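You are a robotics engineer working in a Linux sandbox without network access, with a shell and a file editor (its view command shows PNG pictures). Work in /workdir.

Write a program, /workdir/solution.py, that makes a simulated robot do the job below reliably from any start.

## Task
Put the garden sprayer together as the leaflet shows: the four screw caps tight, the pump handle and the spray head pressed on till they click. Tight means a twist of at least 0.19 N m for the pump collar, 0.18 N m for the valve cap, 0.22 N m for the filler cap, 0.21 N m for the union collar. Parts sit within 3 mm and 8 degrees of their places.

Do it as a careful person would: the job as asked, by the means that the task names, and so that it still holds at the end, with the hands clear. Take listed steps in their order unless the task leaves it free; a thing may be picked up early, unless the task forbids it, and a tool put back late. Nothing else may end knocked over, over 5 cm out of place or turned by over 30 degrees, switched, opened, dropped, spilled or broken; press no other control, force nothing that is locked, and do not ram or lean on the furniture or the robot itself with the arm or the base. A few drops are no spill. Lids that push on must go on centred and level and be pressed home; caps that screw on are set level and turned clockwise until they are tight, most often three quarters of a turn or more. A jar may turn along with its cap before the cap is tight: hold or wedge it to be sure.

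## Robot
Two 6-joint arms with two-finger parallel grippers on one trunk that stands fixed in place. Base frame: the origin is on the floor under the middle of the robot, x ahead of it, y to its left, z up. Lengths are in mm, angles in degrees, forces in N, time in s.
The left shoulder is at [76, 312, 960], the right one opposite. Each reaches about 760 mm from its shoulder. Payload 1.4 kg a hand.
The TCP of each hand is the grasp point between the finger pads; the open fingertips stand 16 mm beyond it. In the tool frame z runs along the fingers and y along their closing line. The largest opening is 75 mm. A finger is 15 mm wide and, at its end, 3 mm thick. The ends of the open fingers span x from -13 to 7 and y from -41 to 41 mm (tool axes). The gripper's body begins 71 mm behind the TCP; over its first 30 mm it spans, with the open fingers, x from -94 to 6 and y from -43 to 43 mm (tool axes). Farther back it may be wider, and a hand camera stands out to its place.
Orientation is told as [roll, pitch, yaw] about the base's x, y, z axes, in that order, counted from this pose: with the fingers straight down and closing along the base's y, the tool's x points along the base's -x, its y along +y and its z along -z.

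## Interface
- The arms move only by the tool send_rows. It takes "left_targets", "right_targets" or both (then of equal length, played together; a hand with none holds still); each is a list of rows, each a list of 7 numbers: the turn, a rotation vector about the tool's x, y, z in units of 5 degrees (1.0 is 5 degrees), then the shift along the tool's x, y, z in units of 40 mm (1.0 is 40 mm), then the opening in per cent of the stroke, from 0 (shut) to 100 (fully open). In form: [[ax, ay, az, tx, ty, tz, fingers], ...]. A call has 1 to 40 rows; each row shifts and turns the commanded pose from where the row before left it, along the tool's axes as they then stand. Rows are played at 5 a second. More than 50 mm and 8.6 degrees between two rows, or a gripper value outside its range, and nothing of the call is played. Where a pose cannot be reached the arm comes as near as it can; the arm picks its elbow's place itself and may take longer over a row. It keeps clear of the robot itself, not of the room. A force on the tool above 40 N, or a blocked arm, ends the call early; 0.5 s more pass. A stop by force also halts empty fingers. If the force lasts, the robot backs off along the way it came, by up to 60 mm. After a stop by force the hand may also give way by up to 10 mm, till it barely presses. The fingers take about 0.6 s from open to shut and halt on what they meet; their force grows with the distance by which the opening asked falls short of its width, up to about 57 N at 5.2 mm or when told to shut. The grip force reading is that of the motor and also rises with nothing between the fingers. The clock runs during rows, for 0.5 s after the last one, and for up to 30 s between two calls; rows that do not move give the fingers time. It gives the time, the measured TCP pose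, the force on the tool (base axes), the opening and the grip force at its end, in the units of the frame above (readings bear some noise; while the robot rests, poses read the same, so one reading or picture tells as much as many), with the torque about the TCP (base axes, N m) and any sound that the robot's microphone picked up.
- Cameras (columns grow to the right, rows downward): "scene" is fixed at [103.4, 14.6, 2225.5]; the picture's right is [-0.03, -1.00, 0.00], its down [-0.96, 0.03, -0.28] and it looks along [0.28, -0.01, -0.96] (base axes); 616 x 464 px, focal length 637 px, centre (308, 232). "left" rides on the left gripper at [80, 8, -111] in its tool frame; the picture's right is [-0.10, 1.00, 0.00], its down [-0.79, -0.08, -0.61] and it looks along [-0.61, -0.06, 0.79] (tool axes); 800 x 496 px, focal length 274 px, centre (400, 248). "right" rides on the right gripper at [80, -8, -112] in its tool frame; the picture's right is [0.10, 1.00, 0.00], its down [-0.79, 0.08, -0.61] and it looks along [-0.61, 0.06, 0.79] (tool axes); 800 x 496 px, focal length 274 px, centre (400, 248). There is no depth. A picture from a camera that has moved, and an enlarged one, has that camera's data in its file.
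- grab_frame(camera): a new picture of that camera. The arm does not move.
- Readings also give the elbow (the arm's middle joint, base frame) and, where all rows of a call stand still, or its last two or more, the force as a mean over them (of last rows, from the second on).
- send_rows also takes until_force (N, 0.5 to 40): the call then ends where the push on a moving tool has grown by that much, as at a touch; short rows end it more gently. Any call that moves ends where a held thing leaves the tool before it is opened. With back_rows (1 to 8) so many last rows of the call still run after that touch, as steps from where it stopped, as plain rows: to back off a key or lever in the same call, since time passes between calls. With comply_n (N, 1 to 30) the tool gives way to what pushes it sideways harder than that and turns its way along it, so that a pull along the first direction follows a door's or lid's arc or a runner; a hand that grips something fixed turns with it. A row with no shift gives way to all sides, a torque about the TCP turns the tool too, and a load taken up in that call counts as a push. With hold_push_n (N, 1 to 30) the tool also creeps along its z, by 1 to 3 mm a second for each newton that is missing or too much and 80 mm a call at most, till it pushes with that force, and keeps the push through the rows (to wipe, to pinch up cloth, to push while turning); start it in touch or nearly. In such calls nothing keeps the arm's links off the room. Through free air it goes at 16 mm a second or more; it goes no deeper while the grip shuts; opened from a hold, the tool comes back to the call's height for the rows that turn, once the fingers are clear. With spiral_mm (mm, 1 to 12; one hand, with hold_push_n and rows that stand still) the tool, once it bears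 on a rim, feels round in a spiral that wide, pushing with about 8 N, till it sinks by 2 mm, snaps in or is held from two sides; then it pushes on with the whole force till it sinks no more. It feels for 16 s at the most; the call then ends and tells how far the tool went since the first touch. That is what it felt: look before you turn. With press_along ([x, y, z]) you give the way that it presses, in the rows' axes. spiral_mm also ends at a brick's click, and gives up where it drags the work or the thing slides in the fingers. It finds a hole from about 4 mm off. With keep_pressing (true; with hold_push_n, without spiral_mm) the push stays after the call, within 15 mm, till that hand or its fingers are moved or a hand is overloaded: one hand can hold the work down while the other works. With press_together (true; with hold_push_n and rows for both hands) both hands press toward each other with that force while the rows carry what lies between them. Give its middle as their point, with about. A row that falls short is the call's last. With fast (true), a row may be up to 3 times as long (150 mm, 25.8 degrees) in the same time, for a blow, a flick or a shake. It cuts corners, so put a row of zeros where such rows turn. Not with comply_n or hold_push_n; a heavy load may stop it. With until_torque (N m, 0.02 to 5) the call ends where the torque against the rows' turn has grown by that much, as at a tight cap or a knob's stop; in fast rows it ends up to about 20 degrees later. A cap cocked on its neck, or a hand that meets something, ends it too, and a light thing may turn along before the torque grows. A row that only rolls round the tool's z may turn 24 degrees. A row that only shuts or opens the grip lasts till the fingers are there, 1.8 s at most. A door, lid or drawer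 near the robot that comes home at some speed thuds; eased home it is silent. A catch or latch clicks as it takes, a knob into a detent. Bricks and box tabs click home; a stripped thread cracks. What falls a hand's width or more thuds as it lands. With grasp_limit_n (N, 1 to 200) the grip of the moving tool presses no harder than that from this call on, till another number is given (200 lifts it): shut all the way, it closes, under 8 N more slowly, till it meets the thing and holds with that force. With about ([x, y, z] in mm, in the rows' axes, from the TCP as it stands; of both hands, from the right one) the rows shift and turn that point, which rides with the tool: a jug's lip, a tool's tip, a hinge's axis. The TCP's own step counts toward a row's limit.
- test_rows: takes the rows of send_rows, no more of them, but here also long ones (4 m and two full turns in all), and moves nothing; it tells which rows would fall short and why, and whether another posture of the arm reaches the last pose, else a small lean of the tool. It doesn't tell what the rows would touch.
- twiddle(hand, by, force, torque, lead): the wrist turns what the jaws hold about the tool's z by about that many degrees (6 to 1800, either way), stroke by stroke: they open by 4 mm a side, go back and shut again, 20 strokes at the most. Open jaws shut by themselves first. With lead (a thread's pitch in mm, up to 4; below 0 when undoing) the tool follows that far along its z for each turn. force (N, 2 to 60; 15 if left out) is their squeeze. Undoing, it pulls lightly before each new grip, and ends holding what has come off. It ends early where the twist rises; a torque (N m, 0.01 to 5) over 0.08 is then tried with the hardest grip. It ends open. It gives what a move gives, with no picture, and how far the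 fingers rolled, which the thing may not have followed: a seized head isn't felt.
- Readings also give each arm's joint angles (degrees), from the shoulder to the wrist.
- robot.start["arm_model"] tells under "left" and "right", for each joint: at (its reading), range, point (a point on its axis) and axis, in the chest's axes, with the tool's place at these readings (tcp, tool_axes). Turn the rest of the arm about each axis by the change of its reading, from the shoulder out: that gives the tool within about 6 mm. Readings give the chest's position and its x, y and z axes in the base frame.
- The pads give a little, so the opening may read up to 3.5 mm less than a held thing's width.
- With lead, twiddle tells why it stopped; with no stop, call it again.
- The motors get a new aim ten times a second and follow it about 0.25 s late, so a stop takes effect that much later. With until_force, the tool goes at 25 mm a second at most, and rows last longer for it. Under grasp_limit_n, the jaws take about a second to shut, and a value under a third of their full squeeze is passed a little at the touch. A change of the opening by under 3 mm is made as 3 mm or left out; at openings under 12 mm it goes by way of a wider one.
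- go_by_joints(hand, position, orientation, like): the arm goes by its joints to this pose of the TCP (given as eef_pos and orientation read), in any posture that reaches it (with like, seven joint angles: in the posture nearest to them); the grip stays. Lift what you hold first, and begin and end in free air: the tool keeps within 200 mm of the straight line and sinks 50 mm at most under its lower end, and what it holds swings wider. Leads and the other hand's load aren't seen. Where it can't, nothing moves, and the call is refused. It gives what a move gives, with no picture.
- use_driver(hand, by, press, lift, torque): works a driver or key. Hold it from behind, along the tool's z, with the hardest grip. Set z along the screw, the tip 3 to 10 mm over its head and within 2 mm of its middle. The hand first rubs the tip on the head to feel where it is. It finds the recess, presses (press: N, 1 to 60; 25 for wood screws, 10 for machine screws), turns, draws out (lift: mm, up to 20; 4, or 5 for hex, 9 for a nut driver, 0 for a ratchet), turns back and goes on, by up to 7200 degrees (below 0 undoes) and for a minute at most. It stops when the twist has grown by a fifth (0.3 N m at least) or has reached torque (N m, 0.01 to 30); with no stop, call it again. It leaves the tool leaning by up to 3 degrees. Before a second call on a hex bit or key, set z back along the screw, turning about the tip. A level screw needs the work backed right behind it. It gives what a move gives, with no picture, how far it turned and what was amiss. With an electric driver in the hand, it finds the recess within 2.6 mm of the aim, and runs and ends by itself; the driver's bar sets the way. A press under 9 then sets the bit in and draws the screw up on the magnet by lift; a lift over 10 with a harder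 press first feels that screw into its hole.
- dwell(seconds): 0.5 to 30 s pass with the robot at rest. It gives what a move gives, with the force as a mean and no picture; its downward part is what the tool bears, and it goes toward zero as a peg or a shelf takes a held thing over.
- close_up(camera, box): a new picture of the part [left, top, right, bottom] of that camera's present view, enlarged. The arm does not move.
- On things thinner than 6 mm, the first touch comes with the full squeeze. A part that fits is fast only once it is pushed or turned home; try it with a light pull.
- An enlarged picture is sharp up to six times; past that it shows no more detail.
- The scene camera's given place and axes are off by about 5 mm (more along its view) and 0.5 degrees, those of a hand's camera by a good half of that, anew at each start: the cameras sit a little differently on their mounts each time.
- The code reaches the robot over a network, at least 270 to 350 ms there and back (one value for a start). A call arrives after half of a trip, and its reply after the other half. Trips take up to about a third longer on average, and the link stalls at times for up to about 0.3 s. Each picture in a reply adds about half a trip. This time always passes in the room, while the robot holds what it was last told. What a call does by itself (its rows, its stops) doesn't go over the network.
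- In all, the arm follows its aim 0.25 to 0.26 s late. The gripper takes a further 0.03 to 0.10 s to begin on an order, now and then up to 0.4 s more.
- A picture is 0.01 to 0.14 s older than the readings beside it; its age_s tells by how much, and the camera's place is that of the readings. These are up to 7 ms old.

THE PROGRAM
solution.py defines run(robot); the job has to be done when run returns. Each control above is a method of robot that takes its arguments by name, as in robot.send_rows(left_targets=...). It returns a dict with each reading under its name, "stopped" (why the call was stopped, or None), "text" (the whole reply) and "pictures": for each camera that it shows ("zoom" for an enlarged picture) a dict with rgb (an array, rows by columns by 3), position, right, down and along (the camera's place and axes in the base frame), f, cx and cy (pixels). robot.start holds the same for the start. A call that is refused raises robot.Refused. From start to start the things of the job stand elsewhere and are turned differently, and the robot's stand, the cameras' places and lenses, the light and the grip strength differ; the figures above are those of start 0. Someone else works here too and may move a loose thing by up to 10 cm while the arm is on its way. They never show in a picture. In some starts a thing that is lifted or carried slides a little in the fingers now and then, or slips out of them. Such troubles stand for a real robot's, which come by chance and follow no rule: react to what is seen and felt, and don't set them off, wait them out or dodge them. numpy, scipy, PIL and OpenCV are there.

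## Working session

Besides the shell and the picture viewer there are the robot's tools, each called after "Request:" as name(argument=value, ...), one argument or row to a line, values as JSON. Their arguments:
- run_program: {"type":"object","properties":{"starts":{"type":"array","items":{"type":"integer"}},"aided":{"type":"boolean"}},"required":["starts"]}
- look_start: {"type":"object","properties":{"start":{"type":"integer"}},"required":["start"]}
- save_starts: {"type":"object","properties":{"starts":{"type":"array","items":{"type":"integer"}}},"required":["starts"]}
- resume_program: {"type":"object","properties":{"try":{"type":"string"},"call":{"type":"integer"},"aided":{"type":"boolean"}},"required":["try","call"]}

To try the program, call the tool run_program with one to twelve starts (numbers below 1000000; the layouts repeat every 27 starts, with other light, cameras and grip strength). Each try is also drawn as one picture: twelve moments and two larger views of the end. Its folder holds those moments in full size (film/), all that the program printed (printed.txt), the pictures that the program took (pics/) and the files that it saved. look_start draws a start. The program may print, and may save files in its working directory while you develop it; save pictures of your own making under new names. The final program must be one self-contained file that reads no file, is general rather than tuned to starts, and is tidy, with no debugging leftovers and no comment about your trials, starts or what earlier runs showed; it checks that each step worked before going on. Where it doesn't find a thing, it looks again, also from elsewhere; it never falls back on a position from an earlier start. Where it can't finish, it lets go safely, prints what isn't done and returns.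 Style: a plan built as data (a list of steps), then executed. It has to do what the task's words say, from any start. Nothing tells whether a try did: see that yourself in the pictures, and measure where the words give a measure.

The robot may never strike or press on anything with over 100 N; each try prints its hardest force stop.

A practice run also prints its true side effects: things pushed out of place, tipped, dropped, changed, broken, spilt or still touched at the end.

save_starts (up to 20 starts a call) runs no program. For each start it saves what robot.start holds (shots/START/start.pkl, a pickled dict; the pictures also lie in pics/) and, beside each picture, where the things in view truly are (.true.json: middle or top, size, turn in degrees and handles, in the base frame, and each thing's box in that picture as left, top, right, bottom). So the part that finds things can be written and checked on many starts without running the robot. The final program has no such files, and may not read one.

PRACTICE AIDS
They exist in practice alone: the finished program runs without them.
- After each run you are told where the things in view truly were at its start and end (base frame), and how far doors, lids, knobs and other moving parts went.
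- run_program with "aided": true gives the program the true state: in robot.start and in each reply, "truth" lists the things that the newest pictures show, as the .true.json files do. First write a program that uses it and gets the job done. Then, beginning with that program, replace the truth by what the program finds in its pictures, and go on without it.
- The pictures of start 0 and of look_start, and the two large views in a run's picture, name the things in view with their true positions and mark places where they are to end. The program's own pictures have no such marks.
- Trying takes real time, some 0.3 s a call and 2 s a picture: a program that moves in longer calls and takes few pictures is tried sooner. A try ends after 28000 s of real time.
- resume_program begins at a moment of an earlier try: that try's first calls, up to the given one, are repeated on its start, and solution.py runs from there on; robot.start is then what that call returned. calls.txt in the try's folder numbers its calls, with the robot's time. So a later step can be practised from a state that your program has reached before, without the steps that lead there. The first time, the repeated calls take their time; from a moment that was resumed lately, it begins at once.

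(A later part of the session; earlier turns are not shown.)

View /workdir/runs/049_start202/film.png

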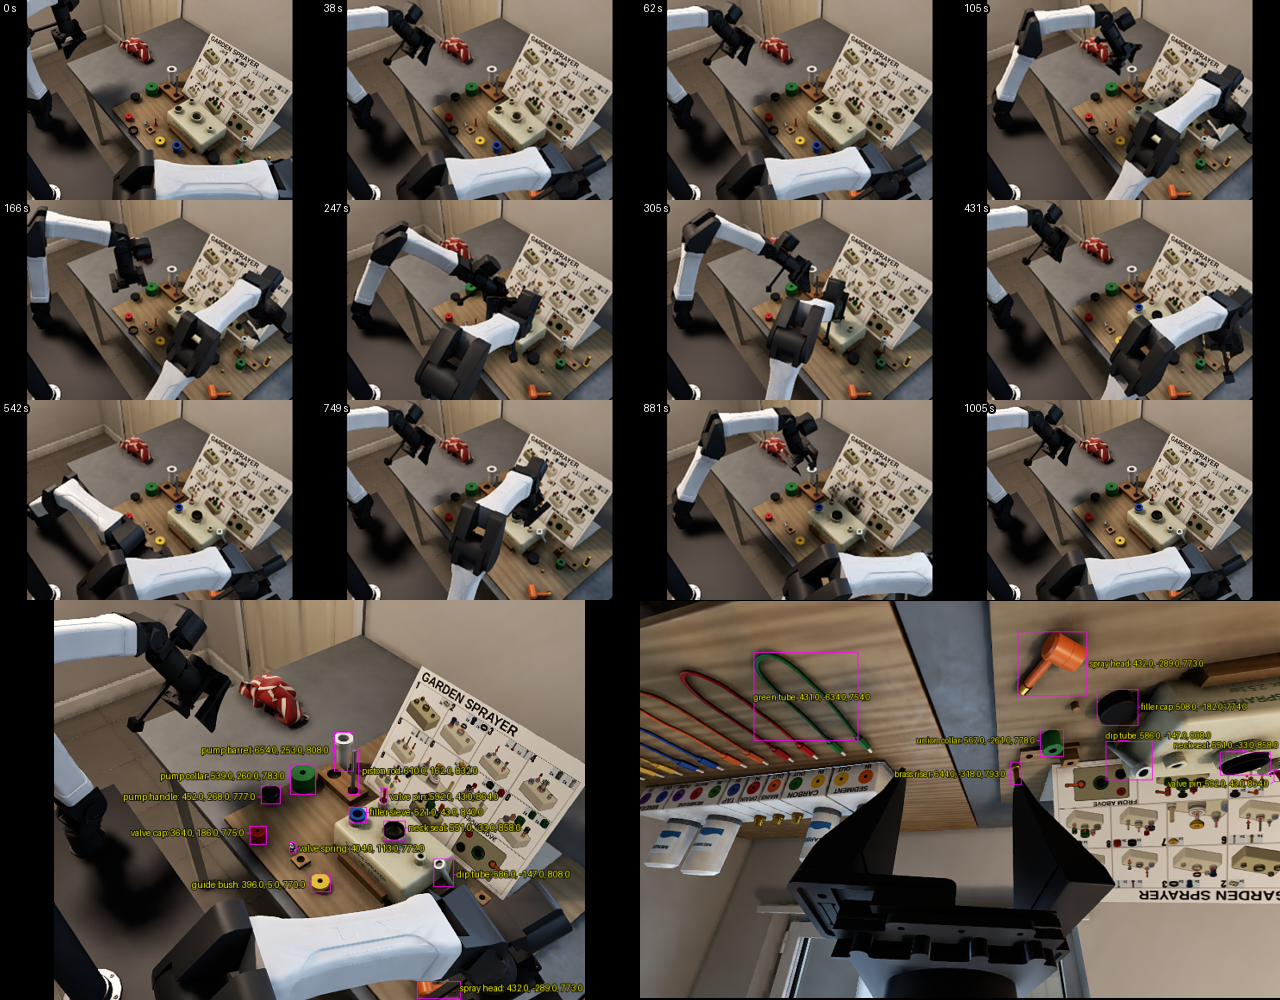

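```bash
cd /workdir; ls; wc -l src/*; ls runs | tail -15; du -sh runs; df -h . | tail -1
```

```text
dev
mont.py
pics
runs
shots
solution.py
src
start0
      0 src/__pycache__
     92 src/a_geom.py
     90 src/b_chain.py
    213 src/c_solids.py
    299 src/d_fit.py
     95 src/e_calib.py
    235 src/f_shapes.py
    343 src/g_arm.py
    347 src/h_cell.py
     16 src/head.txt
     32 src/hooks.py
    371 src/i_find.py
    244 src/j_grasp.py
    213 src/k_skill.py
    338 src/l_steps.py
     85 src/m_plan.py
   3013 total
048_start197
048_start198
048_start199
048_start200
048_start206
049_start191
049_start196
049_start202
049_start207
049_start208
049_start210
049_start212
049_start213
049_start214
049_start215
9.5G	runs
/dev/vda        252G   12G   70G  15% /wc: src/__pycache__: Is a directory
```

```bash
cd /workdir; cat src/l_steps.py src/m_plan.py
```

```text
from k_skill import *

# --------------------------------------------------------------------------------------
# The kinds of step. Heights are those of a part's foot above the floor.
# --------------------------------------------------------------------------------------


class Insert:
    """Sets a part into or onto a neck, down to its seat.

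    On the way it passes gates: heights at which it must be in line with a guide (a fitted part)
    or else with the neck. It is let go at its seat, or at the height of release if there is one.
    It counts as jammed when it holds the arm back by the lag. A tight part is pushed to its seat
    with a force.
    """

    def __init__(self, part, neck, seat, gates, release=None, above=None, yaw=0.0, lag=11.0, force=0):
        self.part, self.neck, self.seat, self.gates, self.yaw = part, neck, seat, gates, yaw
        self.release, self.above, self.lag, self.force = release or seat, above or gates[0][0], lag, force

    def __str__(self):
        return f"fit the {self.part}"

    def done(self, part):
        return part.state == "fitted"

    def seated(self, part):
        off = part.pose[:3, 3] - on_neck(self.neck, self.seat)
        slack = 2.5 if part.name == "spring" or self.force or off[2] < -1.5 else 1.0
        return (np.hypot(*off[:2]) < 2.2 * slack and -13 < off[2] < 1.4 * slack
                and angle_between(part.axis, UP) < 3.5 * slack)

    def do(self, hands, part):
        hands.find(part)
        if part.threaded and not self.seated(part):
            part.lose()
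            raise Trouble(f"the {part.name} isn't seen on its thread")
        if part.amiss or not self.seated(part):
            part.amiss = False
            self.bring(hands, part)
        if part.state == "loose" and self.seated(part):
            part.home = pose(on_neck(self.neck, self.seat)) @ spun(yaw_of(part.pose))[0]
            sunk = self.seat - part.pose[2, 3]
            part.pose = shifted(part.home, -UP * sunk * (sunk > 1.5))
            part.state, part.known = "fitted", True

    def bring(self, hands, part):
        cell, planner, rise = hands.cell, hands.planner, self.above - self.release + 12
        starts = planner.starts(part)
        goals = [Site(cell, part, pose(on_neck(self.neck, self.release)) @ spun(self.yaw + turn)[0], rise + 5, abs(turn) / 300)
                 for turn in ([0] if part.round else sorted(range(-150, 181, 30), key=abs))]
        plan = planner.best(part, [(start, goal) for goal in goals for start in starts])
        if plan is None:
            plan = planner.staging(part, starts, goals)
            if plan is None:
                part.lose()
                raise Trouble(f"the {part.name} can't be grasped")
            hands.pick(part, *plan[:2])
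            return hands.lay_down(plan[2])
        grasp, pick, put = plan
        arm = put.arm
        hands.pick(part, grasp, pick)
        cell.travel(arm, shifted(put.tool, UP * rise))
        cell.orient(arm)
        tools = [shifted(put.tool, shift) for shift in (UP * (rise - 9), UP * rise, 0 * UP, put.back)]
        hands.post_watcher(arm, tools, part, tools[0] @ arm.in_hand, self.gates[-1][0])
        self.lower(hands, arm)
        if self.force:
            self.push_on(hands, arm)
        arm.way_out = put
        hands.withdraw(arm)
        part.state = "loose"
        if not self.force:
            part.pose = shifted(part.pose, UP * (self.seat - part.pose[2, 3]))
        hands.measure(part)

    def push_on(self, hands, arm):
        arm.grip(0, grasp_limit_n=200)
        for force in self.force + np.array([0, 2, 4]):
            arm.press(force, self.seat + 1)
            hands.sight(arm)
            if arm.load.pose[2, 3] < self.seat + 3:
                return
        raise Trouble(f"the {self.part} doesn't slide on")

    def spot(self, cell, guide):
        """What the part is to be centred on: the top of a guide, or else the neck."""
        if guide is None:
            return on_neck(self.neck, 0)
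        return apply(cell.parts[guide].pose, UP * cell.parts[guide].height) * [1, 1, 0]

    def lowest(self, cell, arm, spot):
        """The height at which to let the part go, as it sits in the hand."""
        for height in self.release + np.array([-0.3, 1, 2.5, 4]):
            postures, slack = arm.postures(arm.upright_at(spot, height)[None])
            if slack[0] > 1 and cell.clearance(arm, postures, without=[arm.load], alone=True)[0] > -0.5:
                return height
        raise Trouble(f"the {self.part} sits badly in the hand")

    def lower(self, hands, arm):
        """Takes the held part down through its gates and, unless it is a tight one, on to where it is let go."""
        cell, part = hands.cell, arm.load
        hands.sight(arm, cell.parts.get(self.gates[0][1]), 1.5)
        for _ in range(4):
            self.lowest(cell, arm, on_neck(self.neck, 0))
            self.line_up(hands, arm)
            if all(self.pass_gate(hands, arm, *gate) for gate in self.gates) and (self.force or self.sink(cell, arm)):
                return
            arm.slide(shifted(arm.tool, UP * (self.above + 6 - part.pose[2, 3])), 5.0)
        raise Trouble(f"the {self.part} doesn't go in")

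    def sink(self, cell, arm):
        """Goes down in growing stages. A part that jams shows by holding the soft arm back."""
        spot, stage = self.spot(cell, self.gates[-1][1]), 6.0
        height, lowest = arm.load.pose[2, 3], self.lowest(cell, arm, spot)
        while True:
            height, stage = lowest if height - stage < lowest + 2 else height - stage, stage * 1.4
            tool = arm.upright_at(spot, height)
            arm.slide(tool, 4.0, touching=True)
            if arm.load.pose[2, 3] > max(height + 3.5, lowest + 6):
                arm.wiggle(tool, 1.5)
            log("  sink", height, arm.load.pose[:3, 3] - spot - height * UP, arm.force)  #D
            if arm.load.pose[2, 3] > max(height + self.lag, lowest + 6):
                log(" blocked sinking", height)  #D
                return False
            if height == lowest:
                return True

    def line_up(self, hands, arm):
        cell, guide = hands.cell, self.gates[0][1]
        for _ in range(4):
            arm.hover(self.spot(cell, guide), self.above + 3)
            hands.sight(arm, cell.parts.get(guide))
            miss = np.linalg.norm((arm.load.pose[:3, 3] - self.spot(cell, guide))[:2])
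            if miss < 0.9 and angle_between(arm.load.axis, UP) < 1.3:
                return

    def pass_gate(self, hands, arm, height, guide):
        part, spot = arm.load, self.spot(hands.cell, guide)
        if part.pose[2, 3] > height + 12:
            arm.hover(spot, height + 3)
        depth = max(height - 5, self.seat - 1)
        tool = arm.upright_at(spot, depth)
        arm.slide(tool, 2.5, touching=True)
        for radius in (2.0, 3.2, None):
            hands.sight(arm)
            lean = angle_between(part.axis, UP)
            if part.pose[2, 3] < height - 0.4 * (height - depth) and lean < 3:
                return True
            log(" blocked at", height)  #D
            if radius is None or lean > 4:
                return False
            arm.wiggle(tool, radius)


class Fasten:
    """A step that makes a part fast which has been set on its neck."""

    def __init__(self, part, neck, home):
        self.part, self.neck, self.home = part, neck, home

    def done(self, part):
        return part.state == "fitted" and part.fast

    def attend(self, hands, part, stop, turn):
        """Brings the arms to where one can take the part and turn it, and the other can watch."""
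        cell, arm = hands.cell, stop.arm
        tools = [turned(stop.tool, np.radians(angle) * UP, on_neck(self.neck, 0))
                 for angle in np.linspace(0, turn, 2 + int(abs(turn) / 20))] + [shifted(stop.tool, stop.back)]
        cell.park(cell.other(arm))
        cell.travel(arm, tools[-1], opening=stop.opening)
        hands.post_watcher(arm, tools, part, part.pose, part.pose[2, 3] - 4)


class Screw(Fasten):
    """Turns a cap clockwise, stroke by stroke, till it is tight at its home height.

    Tight is a twist that has risen above that of free turning: once by the sure torque, or twice
    running by the stopping torque. Both are more than any of the caps needs.
    """

    PITCH, FRICTION = 3.0, 0.55
    STOPPING_TORQUE, SURE_TORQUE, SLIPPING_TORQUE, CATCHING_TORQUE = 0.25, 0.35, 0.55, 0.35

    def __str__(self):
        return f"screw the {self.part} tight"

    def plan(self, hands, part):
        for doubt in (0.07, 0.02):
            site = Site(hands.cell, part, pose(on_neck(self.neck, self.home)), 12, doubt=doubt)
            plan = hands.planner.best(part, [[site]], most_lean=61, stroking=True)
            if plan:
                return plan
        raise Trouble(f"there is no room to turn the {self.part}")

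    def do(self, hands, part):
        part.pose = pose(on_neck(self.neck, part.pose[2, 3]))
        grasp, stop = self.plan(hands, part)
        stop = stop._replace(tool=shifted(stop.tool, UP * (part.pose[2, 3] - self.home)))
        log("screw", part.name, stop.arm.side, grasp.label, stop.sweep, stop.arm.posture(stop.tool))  #D
        self.attend(hands, part, stop, -stop.sweep)
        hands.reach(part, stop)
        part.known = False
        self.tighten(hands, part, stop._replace(tool=shifted(stop.tool, -UP * stop.tool[2, 3] + UP * grasp.first[2, 3])))
        hands.withdraw(stop.arm)
        part.pose = part.home = pose(on_neck(self.neck, self.home))
        part.fast = part.known = True

    def tighten(self, hands, part, stop):
        """The stop's tool is that for a cap with its foot on the floor."""
        squeeze = self.SLIPPING_TORQUE / (2 * self.FRICTION * part.radius / 1000)
        start, total, jams, twists_ = part.home[2, 3], 0.0, 0, [0.1]
        for count in range(60):
            press = 0.5 if part.pose[2, 3] < start - 1.0 else 2.0 + total / 400
            turn, twist = self.stroke(hands, part, stop, squeeze, 0, stop.sweep, press)
            stop = self.swing_back(part, stop, turn)
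            rise = twist - np.median(twists_)
            hard = rise > self.STOPPING_TORQUE
            total, jams, twists_ = total + turn, (jams + 1) * hard, twists_ + [twist] * (not hard)
            above = self.follow(hands, part, -turn, hard or count % 3 == 0) - self.home
            part.threaded = part.pose[2, 3] < start - 1.5
            if rise > self.SURE_TORQUE and above < 0.9 or jams > 1 and above < 2.5:
                return
            if above < 0.4:
                squeeze *= 1.1
            if jams > 2:
                self.turn_back(hands, part, stop, 1.3 * squeeze, start)
                raise Trouble(f"the {self.part} binds on its thread")
            if total > 700 and part.pose[2, 3] > start - 0.7:
                part.state, part.amiss = "loose", True
                break
        raise Trouble(f"the {self.part} doesn't take its thread")

    def follow(self, hands, part, turn, look):
        """The cap's height after an anticlockwise turn: by the thread's pitch, or by a look at it."""
        height = np.clip(part.pose[2, 3] + self.PITCH * turn / 360, self.home, part.home[2, 3] + 1)
        part.pose = pose(on_neck(self.neck, height))
        if look:
            fit = hands.watch(part, [(part, twists(part.centre, [0.5, 0.5, 1.2], [0.7, 0.7, 0]))])
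            log("  cap", fit.support(part), part.pose[:3, 3] - on_neck(self.neck, 0), angle_between(part.axis, UP))  #D
            if fit.support(part)[0] < 0.3:
                hands.measure(part)
            part.pose = pose(on_neck(self.neck, part.pose[2, 3] if fit.shows(part) else height))
        return part.pose[2, 3]

    def turn_back(self, hands, part, stop, squeeze, start):
        """Unscrews the cap to where its thread begins, and leaves it there."""
        for _ in range(2 + int(360 * (start - part.pose[2, 3]) / self.PITCH / stop.sweep)):
            self.stroke(hands, part, stop, squeeze, stop.sweep, 0, 0.0)
            self.follow(hands, part, stop.sweep, True)
        part.threaded = False

    def stroke(self, hands, part, stop, squeeze, first, last, press):
        """Turns the cap with one grip, and a little on if the torque rises. Tells the turn and the torque."""
        arm, spot = stop.arm, on_neck(self.neck, 0)
        start = shifted(stop.tool, UP * part.pose[2, 3])
        pressed = shifted(start, -UP * press)
        if first:
            arm.play(arm.swing_round(start, spot, 0, first) + [None])
        hands.close(arm, part, 2 * part.radius, squeeze)
        limit = dict(until_torque=self.STOPPING_TORQUE) if last > first else {}
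        halted = arm.play(arm.swing_round(pressed, spot, first, last, self.PITCH), touching=True, **limit)
        turn, twist = -np.degrees(twist_between(start, arm.tool)[5]), min(arm.twist(spot), 0.2)
        log(" stroke", turn, bool(halted), arm.twist(spot), arm.force)  #D
        if halted and turn < stop.sweep - 14:
            arm.play(arm.swing_round(pressed, spot, turn, turn + 14, self.PITCH) + [None], touching=True)
            turn, twist = -np.degrees(twist_between(start, arm.tool)[5]), arm.twist(spot)
            log("   more", turn, twist, arm.force)  #D
        arm.grip(stop.opening)
        return turn, twist

    def swing_back(self, part, stop, turn):
        """Takes the open hand back for the next stroke. If it catches on the way, the strokes get shorter."""
        arm, spot = stop.arm, on_neck(self.neck, 0)
        start = shifted(stop.tool, UP * part.pose[2, 3])
        if not arm.play(arm.swing_round(start, spot, turn, 0) + [None], until_torque=self.CATCHING_TORQUE):
            return stop
        caught = -np.degrees(twist_between(start, arm.tool)[5])
        clear = np.clip(caught + 15, 0, stop.sweep)
        log(" CAUGHT at", caught)  #D
        arm.play(arm.swing_round(start, spot, caught, clear) + [None])
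        turn = -np.radians(clear) * UP
        arm.way_out = stop._replace(tool=turned(stop.tool, turn, spot), back=rot(turn) @ stop.back, sweep=stop.sweep - clear)
        if arm.way_out.sweep < 20:
            raise Trouble(f"the hand catches on something beside the {self.part}")
        return arm.way_out


class Press(Fasten):
    """Turns a part to its heading, if it has one, and presses it on till it clicks."""

    MOST_FORCE = 25

    def __init__(self, part, neck, home, yaw=None):
        super().__init__(part, neck, home)
        self.yaw = yaw

    def __str__(self):
        return f"press the {self.part} on"

    def turn_left(self, part):
        return 0.0 if self.yaw is None else wrap(self.yaw - yaw_of(part.pose))

    def plan(self, hands, part):
        """A grasp and a stop, and how far the part can be turned with them."""
        wanted, spot = self.turn_left(part), on_neck(self.neck, 0)
        low = shifted(part.pose, UP * (self.home - part.pose[2, 3]))
        for lean, turn in ((lean, wanted / share) for lean in (51, 71) for share in (1, 2, 3, 5)):
            sites = [Site(hands.cell, part, turned(low, np.radians(angle) * UP, spot), 12)
                     for angle in np.linspace(0, turn, 1 + int(np.ceil(abs(turn) / 25)))]
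            plan = hands.planner.best(part, [sites], most_lean=lean)
            if plan:
                first = plan[1]._replace(tool=part.pose @ inv(low) @ plan[1].tool)
                return plan[0], first, plan[-1], turn
        raise Trouble(f"there is no room to press the {self.part}")

    def do(self, hands, part):
        part.pose = pose(on_neck(self.neck, part.pose[2, 3])) @ spun(yaw_of(part.pose))[0]
        grasp, stop, last, turn = self.plan(hands, part)
        arm, spot = stop.arm, on_neck(self.neck, 0)
        log("press", part.name, arm.side, grasp.label, turn, arm.posture(stop.tool))  #D
        self.attend(hands, part, stop, turn)
        hands.take(part, grasp, stop, squeeze=200)
        for _ in range(3):
            arm.play(arm.swing_round(arm.tool, spot, 0, -turn) + [None], touching=True)
            arm.way_out = last
            hands.sight(arm)
            turn = self.turn_left(part)
            if not 2 < abs(turn) < 15:
                break
        if abs(turn) < 4 and not part.clicked:
            arm.press(self.MOST_FORCE, self.home - 9)
        hands.withdraw(arm)
        part.state = "loose"
        hands.measure(part)
        part.state, part.known = "fitted", True
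        part.clicked &= part.pose[2, 3] < self.home + 2.5
        part.fast = part.clicked and abs(self.turn_left(part)) < 5.5
from l_steps import *

# --------------------------------------------------------------------------------------
# The plan, in the leaflet's order
# --------------------------------------------------------------------------------------

PLAN = [
    Insert("sieve", "filler", 818.8, [(853.0, None)]),
    Insert("seal", "pump", 852.0, [(855.0, None)]),
    Insert("pin", "valve", 840.2, [(855.0, None)], release=843.0),
    Insert("dip tube", "union", 769.3, [(855.0, None)]),
    Insert("spring", "valve", 846.2, [(888.2, "pin")], release=857.0, lag=3.5),
    Insert("barrel", "pump", 780.3, [(864.0, "seal"), (852.0, None)]),
    Insert("riser", "union", 858.4, [(868.4, "dip tube")]),
    Insert("rod", "pump", 784.3, [(873.0, "barrel")]),
    Insert("bush", "pump", 865.1, [(924.3, "rod"), (873.0, "barrel")]),
    Insert("filler cap", "filler", 851.2, [(861.8, "sieve")]),
    Screw("filler cap", "filler", 842.4),
    Insert("valve cap", "valve", 853.0, [(866.2, "pin")], above=888.2),
    Screw("valve cap", "valve", 844.3),
    Insert("union collar", "union", 852.9, [(892.3, "riser"), (868.4, "riser")], above=920.7),
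    Screw("union collar", "union", 843.8),
    Insert("pump collar", "pump", 852.9, [(885.3, "rod"), (873.2, "barrel")], above=924.3),
    Screw("pump collar", "pump", 844.0),
    Insert("head", "union", 910.0, [(920.7, "riser")], yaw=-90.0, force=12),
    Press("head", "union", 902.8, yaw=-90.0),
    Insert("handle", "pump", 909.8, [(924.3, "rod")]),
    Press("handle", "pump", 908.4),
]
TRIES, KNOCKS = 9, 3


def left_to_do(hands):
    return [step for step in PLAN if not step.done(hands.cell.parts[step.part])]


def clear_hands(hands):
    for arm in hands.cell.arms:
        for _ in range(3):
            try:
                hands.free_hand(arm)
                hands.cell.orient(arm)
                break
            except Trouble as trouble:
                print(trouble)


def carry_out(hands):
    """Does the first step that isn't done, again and again, till none is left or one keeps failing."""
    tries = dict.fromkeys(PLAN, 0)
    while left_to_do(hands):
        step = left_to_do(hands)[0]
        tries[step] += 1
        if tries[step] > TRIES or hands.cell.knocks > KNOCKS or any(arm.load for arm in hands.cell.arms):
            return
        S["hook"](hands, step)  #D
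        try:
            step.do(hands, hands.cell.parts[step.part])
        except Trouble as trouble:
            print(f"{step}: {trouble}")
            log("TROUBLE", step, ":", trouble)  #D
            clear_hands(hands)
            if isinstance(trouble, Impasse):
                return


def run(robot):
    try:
        hands = Hands(robot)
        for step in PLAN:
            if isinstance(step, Insert):
                part = hands.cell.parts[step.part]
                part.home, part.clear_height = pose(on_neck(step.neck, step.seat)), step.above
        hands.prepare()
    except Trouble as trouble:
        print(f"Nothing is done: {trouble}")
        return
    carry_out(hands)
    for arm in hands.cell.arms:
        try:
            hands.cell.park(arm)
        except Trouble as trouble:
            print(trouble)
    left = left_to_do(hands)
    print("Not done: " + "; ".join(map(str, left)) if left else "The sprayer is put together.")
```

```bash
cd /workdir; cat src/k_skill.py src/j_grasp.py
```

```text
from j_grasp import *
from hooks import S  #D

# --------------------------------------------------------------------------------------
# Taking, carrying and watching parts
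# --------------------------------------------------------------------------------------


def on_neck(neck, height):
    return np.array([*NECKS[neck], height])


def yaw_of(place):
    return float(np.degrees(np.arctan2(place[1, 0], place[0, 0])))


class Hands:
    SOFT_SQUEEZE = 12

    def __init__(self, robot):
        self.cell = Cell(robot)
        self.finder = Finder(self.cell)
        self.planner = Planner(self.cell, self.finder.ground)

    def prepare(self):
        cell, views = self.cell, []
        for arm in cell.arms:
            cell.park(arm)
        for arm in cell.arms:
            views += cell.calibrate(arm)
            cell.park(arm)
        self.finder.search(self.finder.lost(), views)

    def find(self, part):
        for _ in range(2):
            if part.state == "lost":
                self.finder.search([part])
        if part.state == "lost":
            raise Impasse(f"the {part.name} isn't found")

    # ---- holding

    def strays(self, arm, part, spread):
        """The ways in which an arm's camera may find a resting part off its place: the spring only across its sight."""
        if part.state == "fitted" and part.round:
            return part.play()
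        heading = 0.0 if part.round and abs(part.axis[2]) > 0.99 else 0.7 * spread
        sight = axis_pose(part.centre, part.centre - arm.camera[:3, 3])
        shifts, axes = ([spread, spread, 0], sight) if part.name == "spring" else ([spread, spread, 0.7], None)
        return np.hstack([twists(part.centre, shifts, 0, axes), twists(part.centre, 0, [0.3, 0.3, heading])])

    def reach(self, part, stop):
        """Brings the open fingers round a part, looking at it before and after. Tells the tool's pose."""
        cell, arm = self.cell, stop.arm
        hold, expected = inv(part.pose) @ stop.tool, part.pose
        cell.travel(arm, shifted(stop.tool, stop.back), opening=stop.opening)
        cell.orient(arm)
        for spread in (3.0, 1.0):
            before = part.pose
            fit = cell.observe([(arm, part.centre, 2.6 * part.size + 25)], [(part, self.strays(arm, part, spread))])
            log("  look", part.name, fit.support(part), part.pose[:3, 3] - before[:3, 3], gap(before, part.pose)[1], "nudge", gap(arm.nudge @ arm.tool, arm.tool))  #D
            if not fit.shows(part) or np.linalg.norm(part.centre - apply(expected, part.middle)) > 7:
                part.pose = before
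                if spread > 1 and not part.trusted:
                    part.lose()
                    raise Trouble(f"the {part.name} isn't where it was")
            if spread > 1:
                arm.way_out = stop
                arm.approach(part.pose @ hold, 10 * unit(stop.back), within=1.2, tries=2)
        if gap(arm.tool, part.pose @ hold)[0] > 1.4:
            arm.approach(part.pose @ hold, 10 * unit(stop.back), within=1.2, tries=3)
        log("  at grasp", twist_between(part.pose @ hold, arm.tool) * [1, 1, 1, 57, 57, 57])  #D
        part.trusted = False
        return part.pose @ hold

    def close(self, arm, part, width, squeeze):
        """Shuts the fingers on a part. The soft seal gives way to half its width, at once or as it is lifted."""
        least, most = (0.3 * width, width) if part.soft else (width - 4.5, width + 1.5)
        arm.grip(0, grasp_limit_n=self.SOFT_SQUEEZE if part.soft else squeeze)
        log("  gripped", arm.opening, "of", width)  #D
        if not max(least, 1.5) < arm.opening < most:
            part.lose()
            raise Trouble(f"the fingers don't hold the {part.name}")

    def take(self, part, grasp, stop, squeeze=30):
        arm = stop.arm
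        self.reach(part, stop)
        grasp.cost += 0.1  # If the part has to be taken again, another grasp gets its chance.
        self.close(arm, part, grasp.width, squeeze)
        arm.take(part, grasp)

    def pick(self, part, grasp, stop):
        arm, part.pose = stop.arm, stop.site.place
        log(part.name, arm.side, grasp.label, stop.cost, stop.site.rise, arm.posture(stop.tool))  #D
        self.cell.park(self.cell.other(arm))
        self.take(part, grasp, stop)
        arm.way_out, lifted = None, shifted(arm.tool, UP * stop.site.rise)
        if part.soft and arm.opening > 0.55 * grasp.width:
            # Fingers that are held to a force would not follow as it gives way.
            arm.grip(0.42 * grasp.width, grasp_limit_n=200)
            arm.slide(shifted(arm.tool, 10 * UP), 3.0)
            log("  squashed", arm.opening)  #D
            arm.grip(0, grasp_limit_n=self.SOFT_SQUEEZE)
            log("  squashed", arm.opening)  #D
        if arm.slide(lifted, 6.0):
            arm.way_out = stop
            self.withdraw(arm)
            part.lose()
            raise Trouble(f"the {part.name} doesn't come free")

    def withdraw(self, arm):
        """Opens the fingers and takes them away from the place where they are."""
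        stop, arm.way_out = arm.way_out, None
        if arm.load:
            arm.unload()
        arm.grip(stop.opening)
        arm.slide(shifted(arm.tool, stop.back), 7.0)

    def slips(self, arm, scale):
        """The ways in which a held part may have moved in the fingers."""
        pads = apply(arm.tool, [0, 0, 8])
        return twists(pads, np.array([1.5, 0.4, 1.5]) * scale, np.array([1.2, 3, 1.2]) * scale, arm.tool)

    def lay_down(self, stop):
        """Puts the held part on the board; it is then looked for anew."""
        cell, arm, part = self.cell, stop.arm, stop.arm.load
        cell.travel(arm, shifted(stop.tool, UP * stop.site.rise))
        cell.orient(arm)
        before = arm.in_hand
        if not cell.observe([(arm, part.centre, 2.6 * part.size + 25)], [(part, self.slips(arm, 1.5))]).shows(part):
            arm.hold(arm.tool @ before)
        balls = hand_balls(arm.opening)
        lowest = min(apply(stop.tool @ arm.in_hand, part.skin)[:, 2].min(),
                     np.min(apply(stop.tool, balls[:, :3])[:, 2] - balls[:, 3]) - 1)
        arm.approach(shifted(stop.tool, UP * (BOARD + 0.3 - lowest)), 9 * UP, within=1.5, tries=2)
        arm.way_out = stop
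        self.withdraw(arm)

    def free_hand(self, arm):
        """After a step has gone wrong, leaves the hand empty and in free air."""
        if arm.way_out:
            self.withdraw(arm)
        elif arm.load:
            part, foot = arm.load, arm.load.pose[:3, 3]
            if part.near_home():
                arm.slide(shifted(arm.tool, UP * max(part.clear_height + 10 - foot[2], 0)), 5.0)
            self.cell.park(self.cell.other(arm))
            self.lay_down(self.planner.put_down(arm))

    # ---- watching

    def post_watcher(self, arm, tools, part, place, height):
        """Takes the other arm to where it sees a part from the side, and its neck at a height.

        The working arm is to go through the tool poses; at the first, the part is at the place.
        """
        cell, watcher = self.cell, self.cell.other(arm)
        postures = arm.postures(np.array(tools))[0]
        busy = arm.balls(postures, STROKE).reshape(-1, 4)
        across = unit(np.cross(UP, place[:3, 3] - (tools[0] @ arm.mount)[:3, 3]))

        def cost(sight, distance, postures):
            return 1.2 * (1 - np.abs(sight @ across)) + np.abs(sight[:, 2] + 0.4) + distance / 600

        hiding = cell.things(part) + arm.blinds(postures[0], arm.opening)
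        ring = (part.radius + 3) * spun(YAWS[::3])[:, :3, 0] + [*place[:2, 3], height + 4]
        sights = np.vstack([apply(place, part.outposts[:24]), ring])
        cell.travel(watcher, cell.viewpoint(watcher, sights.mean(0), cost, keep_off=(busy, hiding), sights=sights))
        cell.orient(watcher)

    def orient(self):
        for arm in self.cell.arms:
            self.cell.orient(arm)

    def watch(self, part, sought):
        """Looks with both cameras at a part on or over its neck."""
        low, high = part.home[:3, 3] * [1, 1, 0] + 835 * UP, apply(part.pose, UP * part.height)
        field = max(105.0, np.linalg.norm(high - low) + 30)
        return self.cell.observe([(arm, (low + high) / 2, field) for arm in self.cell.arms], sought)

    def sight(self, arm, guide=None, scale=0.5):
        """Finds the held part, and the guide that it is to go onto."""
        part = arm.load
        for scale in (scale, 2.0, 4.0):
            before, sought = arm.in_hand, [(part, self.slips(arm, scale))]
            if guide:
                guide.pose = guide.home
                sought.append((guide, 1.3 * guide.play()))
            fit = self.watch(part, sought)
            log("  sight", fit.support(part), guide and fit.support(guide), "off", part.pose[:3, 3] - part.home[:3, 3] * [1, 1, 0], "guide", guide and (apply(guide.pose, UP * guide.height) - guide.home[:3, 3])[:2], "lean", np.degrees(swing(part.axis, UP))[:2], "F", arm.force, "hand", apply(arm.in_hand, [0, 0, 0]))  #D
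            if fit.shows(part):
                if guide and fit.support(guide)[0] < 0.3 and fit.support(guide)[1] > 30:
                    guide.lose()
                    raise Trouble(f"the {guide.name} isn't in its place")
                return
            arm.hold(arm.tool @ before)
            self.orient()
        raise Trouble(f"the {part.name} isn't seen in the hand")

    def measure(self, part):
        """Finds a part that has been let go on its neck."""
        expected = part.pose
        for scale in (1.0, 2.5):
            part.pose = expected
            ways = twists(part.centre, np.array([1, 1, 2.5]) * scale, np.array([2, 2, 0 if part.round else 3]) * scale)
            fit = self.watch(part, [(part, ways)])
            log("  measure", part.name, fit.support(part), part.pose[:3, 3] - part.home[:3, 3] * [1, 1, 0], angle_between(part.axis, UP), yaw_of(part.pose))  #D
            if fit.shows(part):
                return
            self.orient()
        part.pose = expected
        part.lose()
        raise Trouble(f"the {part.name} isn't seen on its neck")
from i_find import *
from functools import cached_property, lru_cache

# --------------------------------------------------------------------------------------
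# Choosing grasps
# --------------------------------------------------------------------------------------

# The cylinders by which a part may be held: radius, lower and upper end.
GRIPS = {
    "sieve": [(17.1, 34.3, 43), (13.1, 2, 34)], "seal": [(20.3, 0, 12)], "pin": [(3, 6, 47)],
    "dip tube": [(11, 86.8, 99), (5, 20, 84)], "spring": [(6.2, 0, 19.7)],
    "barrel": [(22.9, 84.2, 92.8), (16.2, 2.2, 84)], "riser": [(5.5, 14, 61)], "rod": [(4.9, 95, 139), (4.9, 12, 95)],
    "bush": [(18.9, 8.3, 17)], "filler cap": [(21.95, 0, 22.7)], "valve cap": [(15.9, 0, 25)],
    "union collar": [(16.45, 0, 31.4)], "pump collar": [(28.85, 0, 41.8)], "handle": [(21.95, 19.1, 26.1)],
    "head": [(13, 0, 39)],
}
NOZZLE_GRIP = (6.05, 15, 50)
TILTS = (-90, -75, -60, -45, -30, -15, 0, 10, 20, 28, 35, 42, 50, 60, 70, 80, 90)
YAWS = np.arange(0, 360, 10.0)


def spun(degrees):
    """Turns about z, as an array of poses."""
    poses = np.tile(np.eye(4), (np.size(degrees), 1, 1))
    poses[:, :3, :3] = rot(np.outer(np.radians(degrees), UP))
    return poses


def pose_shifts(shifts):
    """What must be added to poses to shift them."""
    added = np.zeros(np.shape(shifts)[:-1] + (4, 4))
    added[..., :3, 3] = shifts
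    return added


def placed_balls(balls, tools):
    """The centres of balls that ride on each of the tools."""
    return balls[:, :3] @ np.swapaxes(tools[:, :3, :3], 1, 2) + tools[:, None, :3, 3]


class Grasp:
    """Poses of the tool on a part that differ only by their turn round the cylinder that is held."""

    def __init__(self, part, zone, cylinder, tilt, height, depth):
        radius, low, high = cylinder
        axes = tool_axes(0, tilt)
        self.part, self.zone, self.first = part, zone, pose(UP * height - depth * axes[:, 2], axes)
        self.width, self.point = 2 * radius, apply(zone, UP * height)
        self.lean = angle_between(self.zone[:3, :3] @ axes[:, 2], -UP) if zone[2, 2] > 0.9 else 180.0
        line = np.arange(low, high, 0.5) - height
        x, z = line * axes[2, 0], depth + line * axes[2, 2]
        pad = (z < 15) & (z > -12) & (x < 7) & (x > np.minimum(z - 21, -6))
        self.touch = 0.5 * pad.sum()
        hidden_foot = (radius < 8) * max(11 - height - line[pad].min(initial=0), 0)
        self.cost = 6 / max(min(self.touch, 16), 0.1) + abs(tilt - 28) / 100 + (depth - 8) / 20 + hidden_foot / 15
        self.label = (zone[2, 2].round(), radius, tilt, round(height, 1), depth, self.touch)  #D

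    @cached_property
    def tools(self):
        return self.zone @ spun(YAWS) @ self.first

    @cached_property
    def fits(self):
        """For each turn, whether the shut hand meets nothing else of the part."""
        balls = hand_balls(self.width)
        centres = placed_balls(balls, self.tools[:1] if self.part.round else self.tools)
        rooms = self.part.distance(apply(self.part.pose, centres.reshape(-1, 3)), np.tile(balls[:, 3], len(centres)))
        return np.resize((rooms.reshape(len(centres), -1) - balls[:, 3]).min(1) > -0.5, len(YAWS))


@lru_cache(maxsize=None)
def grasps_of(part):
    zones = [(np.eye(4), cylinder) for cylinder in GRIPS[part.name]] + [(NOZZLE_PLACE, NOZZLE_GRIP)] * (not part.round)
    if not part.reversible:
        zones += [(zone @ pose(UP * (low + high), np.diag([1.0, -1, -1])), (radius, low, high))
                  for zone, (radius, low, high) in zones]
    grasps = []
    for zone, (radius, low, high) in zones:
        heights = high + np.array([5, 3.5, 2, 0, -2, -4, -7, -11, -16, -24, -32])
        grasps += [Grasp(part, zone, (radius, low, high), tilt, height, depth) for tilt in TILTS
                   for height in heights[heights > low + 2]
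                   for depth in ((8, 11, 13.5, 16) if abs(tilt) >= 45 and radius < 14 else (8,))]
    return sorted((grasp for grasp in grasps if grasp.touch >= 4.5), key=lambda grasp: grasp.cost)


# How an arm takes a part or leaves it: the way back leads to free air, and the hand has room to
# turn clockwise by the sweep.
Stop = namedtuple("Stop", "cost arm site tool opening back sweep")


def cheapest(stops):
    return min(filter(None, stops), key=lambda stop: stop.cost, default=None)


class Site:
    """A pose in which a part rests, and from which it can be lifted straight up by the rise.

    The hand needs more room there, by the share of doubt of each mm from its fingertips.
    """

    def __init__(self, cell, part, place, rise, cost=0.0, doubt=0.0):
        self.cell, self.part, self.place, self.rise, self.cost, self.doubt = cell, part, place, rise, cost, doubt
        self.known = {}

    def stops(self, arm, grasp):
        """The Stop, or None, for each turn of a grasp."""
        if (arm, grasp) not in self.known:
            before, self.part.pose = self.part.pose, self.place
            self.known[arm, grasp] = self.find_stops(arm, grasp)
            self.part.pose = before
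        return self.known[arm, grasp]

    def room(self, arm, tools, shift, opening, without=()):
        postures, slack = arm.postures(tools + pose_shifts(shift))
        return np.where(slack > 3, self.cell.clearance(arm, postures, opening, None, without, True, 14.0, self.doubt), -1)

    def dimness(self, arm, tools, point):
        """How far other things come into the hand camera's line of sight to a point, or it faces away from the landmarks."""
        eyes = (tools @ arm.mount)[:, :3, 3]
        line = (eyes + np.linspace(0.2, 0.8, 8)[:, None, None] * (point - eyes)).reshape(-1, 3)
        rooms = np.min([thing.distance(line, 10.0) for thing in self.cell.things(self.part)], axis=0)
        facing = np.sum(unit(point - eyes) * unit([100, 0, TANK_TOP] - eyes), 1)
        return np.clip(1 - rooms.reshape(-1, len(tools)).min(0) / 10, 0, 1) + np.clip(0.6 - facing, 0, 0.5)

    def find_stops(self, arm, grasp):
        tools, stops, balls = self.place @ grasp.tools, [None] * len(YAWS), hand_balls(grasp.width)
        centres = placed_balls(balls, tools)
        floor = np.where((centres[..., 0] > BOARD_X[0]) & (np.abs(centres[..., 1]) < BOARD_Y[1]), BOARD, TABLE)
        left = (tools[:, 2, 2] < 0.3) & ((centres[..., 2] - balls[:, 3] - floor).min(1) > 1)
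        if not left.any():
            return stops
        postures, slack = arm.postures(tools)
        slack = np.minimum(slack, arm.postures(shifted(tools, UP * self.rise))[1])
        left &= slack > 7
        rooms, own = np.zeros(len(tools)), [self.part]
        if left.any():
            rooms[left] = self.room(arm, tools[left], np.zeros(3), grasp.width, own)
        if not (rooms > 1).any():
            return stops
        rooms, dimness = rooms * grasp.fits, self.dimness(arm, tools, apply(self.place, grasp.point))
        for play in (6.0, 3.5):
            opening, near = min(grasp.width + 2 * play, STROKE), rooms * [stop is None for stop in stops]
            for share, without in ((0, ()), (0.4, own), (1, own)):
                left = near > 1
                if left.any():
                    near[left] = np.minimum(near[left], self.room(arm, tools[left], UP * self.rise * share, opening, without))
            for lift in (0.6, 0.0, 10.0):
                backs, least = 45 * unit(lift * UP - tools[:, :3, 2]), near * [stop is None for stop in stops]
                for share in (0.12, 0.3, 0.5, 0.75, 1):
                    left, far = least > 1, np.zeros(len(tools))
                    if left.any():
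                        far[left] = self.room(arm, tools[left], backs[left] * share, opening)
                    least = np.minimum(least, far)
                for i in np.nonzero((least > 1) & (far > 3))[0]:
                    cost = (0.8 / min(least[i], 4) + 3 / min(slack[i], 25) + 1 / min(far[i], 12) + 0.6 / play
                            + max(75 - postures[i, 2], 0) / 70 + abs(postures[i, 4]) / 300 + abs(postures[i, 5]) / 600)
                    stops[i] = Stop(cost + 0.6 * dimness[i] + self.cost, arm, self, tools[i], opening, backs[i], 0.0)
        return stops


def strokes(stops):
    """Stops from which the hand can go on clockwise through the stops of the next turns."""
    for first, stop in enumerate(stops):
        run = []
        while len(run) < 13 and stops[first - len(run)]:
            run.append(stops[first - len(run)])
            if len(run) > 3:
                cost = np.mean([s.cost for s in run]) / 2 + max(s.cost for s in run) / 2 + 4 / (len(run) - 1)
                yield stop._replace(cost=cost, opening=min(s.opening for s in run), sweep=YAWS[len(run) - 1])


class Planner:
    """Its plans are a grasp and a stop at each of some sites."""

    LEAST_COST = 0.55

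    def __init__(self, cell, ground):
        self.cell, self.ground = cell, ground

    def best(self, part, routes, most_lean=180.0, stroking=False):
        """The best plan that leads through the sites of one of the routes, or None.

        The most lean is that of the tool from the part's axis.
        """
        best = np.inf, None
        for grasp in grasps_of(part):
            for arm, sites in ((arm, sites) for sites in routes for arm in self.cell.arms):
                if (grasp.cost + sum(self.LEAST_COST + site.cost for site in sites) > best[0]
                        or grasp.lean > most_lean or not all(any(s.stops(arm, grasp)) for s in sites)):
                    continue
                stops = [site.stops(arm, grasp) for site in sites]
                stops = [strokes(stops[0])] if stroking else stops
                for choice in [list(map(cheapest, stops))] if part.round else zip(*stops):
                    cost = grasp.cost + sum(stop.cost for stop in choice) if all(choice) else np.inf
                    if cost < best[0]:
                        best = cost, (grasp, *choice)
        return best[1]

    def starts(self, part):
        """The sites that stand for a loose part's pose."""
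        for rise in (28, 45, 60, 80, 105):
            skin = apply(part.pose, part.skin) + UP * (rise - 10)
            if all(thing.distance(skin, 3.0).min() > 2 for thing in self.cell.things(part)):
                break
        places = [part.pose] + [part.reversed(part.pose)] * part.reversible
        return [Site(self.cell, part, place, rise) for place in places]

    def rests(self, part, turns=None, lift=0.0):
        """Sites at which a part can be laid down, upright or on its side, at the board's most open spots."""
        points = self.ground.points[::7]
        x, y, z = points.T
        points = points[(z == BOARD) & (x > BOARD_X[0] + 50) & (x < -40) & (np.abs(y) < BOARD_Y[1] - 50)]
        rooms = np.min([thing.distance(points + 9 * UP, 90.0) for thing in self.cell.things(part)
                        if thing.name not in ("board", "table")], axis=0)
        spots = [points[np.argmax(rooms * (side * points[:, 1] > 60))] for side in (1, -1)]
        sites = []
        for rest in turns or [turn for turn in part.rests if -0.2 < turn[2, 2] < 0.5 or turn[2, 2] > 0.99]:
            headings = YAWS[:1] if part.round and abs(rest[2, 2]) > 0.99 else YAWS[::3]
            sites += [Site(self.cell, part, part.laid(turn[:3, :3] @ rest, spot + UP * lift), 28)
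                      for spot in spots for turn in spun(headings)]
        return [site for site in sites if all(
            thing.distance(apply(site.place, part.outposts) + 4 * UP, 3.0).min() > 2 for thing in self.cell.things(part))]

    def put_down(self, arm):
        """A stop at which an arm can let go of what it holds, on the board or as near above it as may be."""
        part, grasp = arm.load, arm.grasp
        held = int(np.argmin([gap(tool, inv(arm.in_hand))[1] for tool in grasp.tools]))
        for lift in (0, 12, 30, 60):
            for turns in (None, part.rests + [part.pose[:3, :3]]):
                stops = [site.stops(arm, grasp) for site in self.rests(part, turns, lift)]
                stop = cheapest(cheapest(each) if part.round else each[held] for each in stops)
                if stop:
                    return stop
        raise Trouble(f"there is no place for the {part.name}")

    def staging(self, part, starts, goals):
        """A plan that lays a part down so that it can be taken to a goal or, failing that, otherwise."""
        stray = []
        for rest in self.rests(part):
            plan = self.best(part, [(start, rest) for start in starts])
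            if plan and self.best(part, [(goal, rest) for goal in goals]):
                return plan
            stray += [plan] * bool(plan)
        return stray[self.cell.random.integers(len(stray))] if stray else None
```

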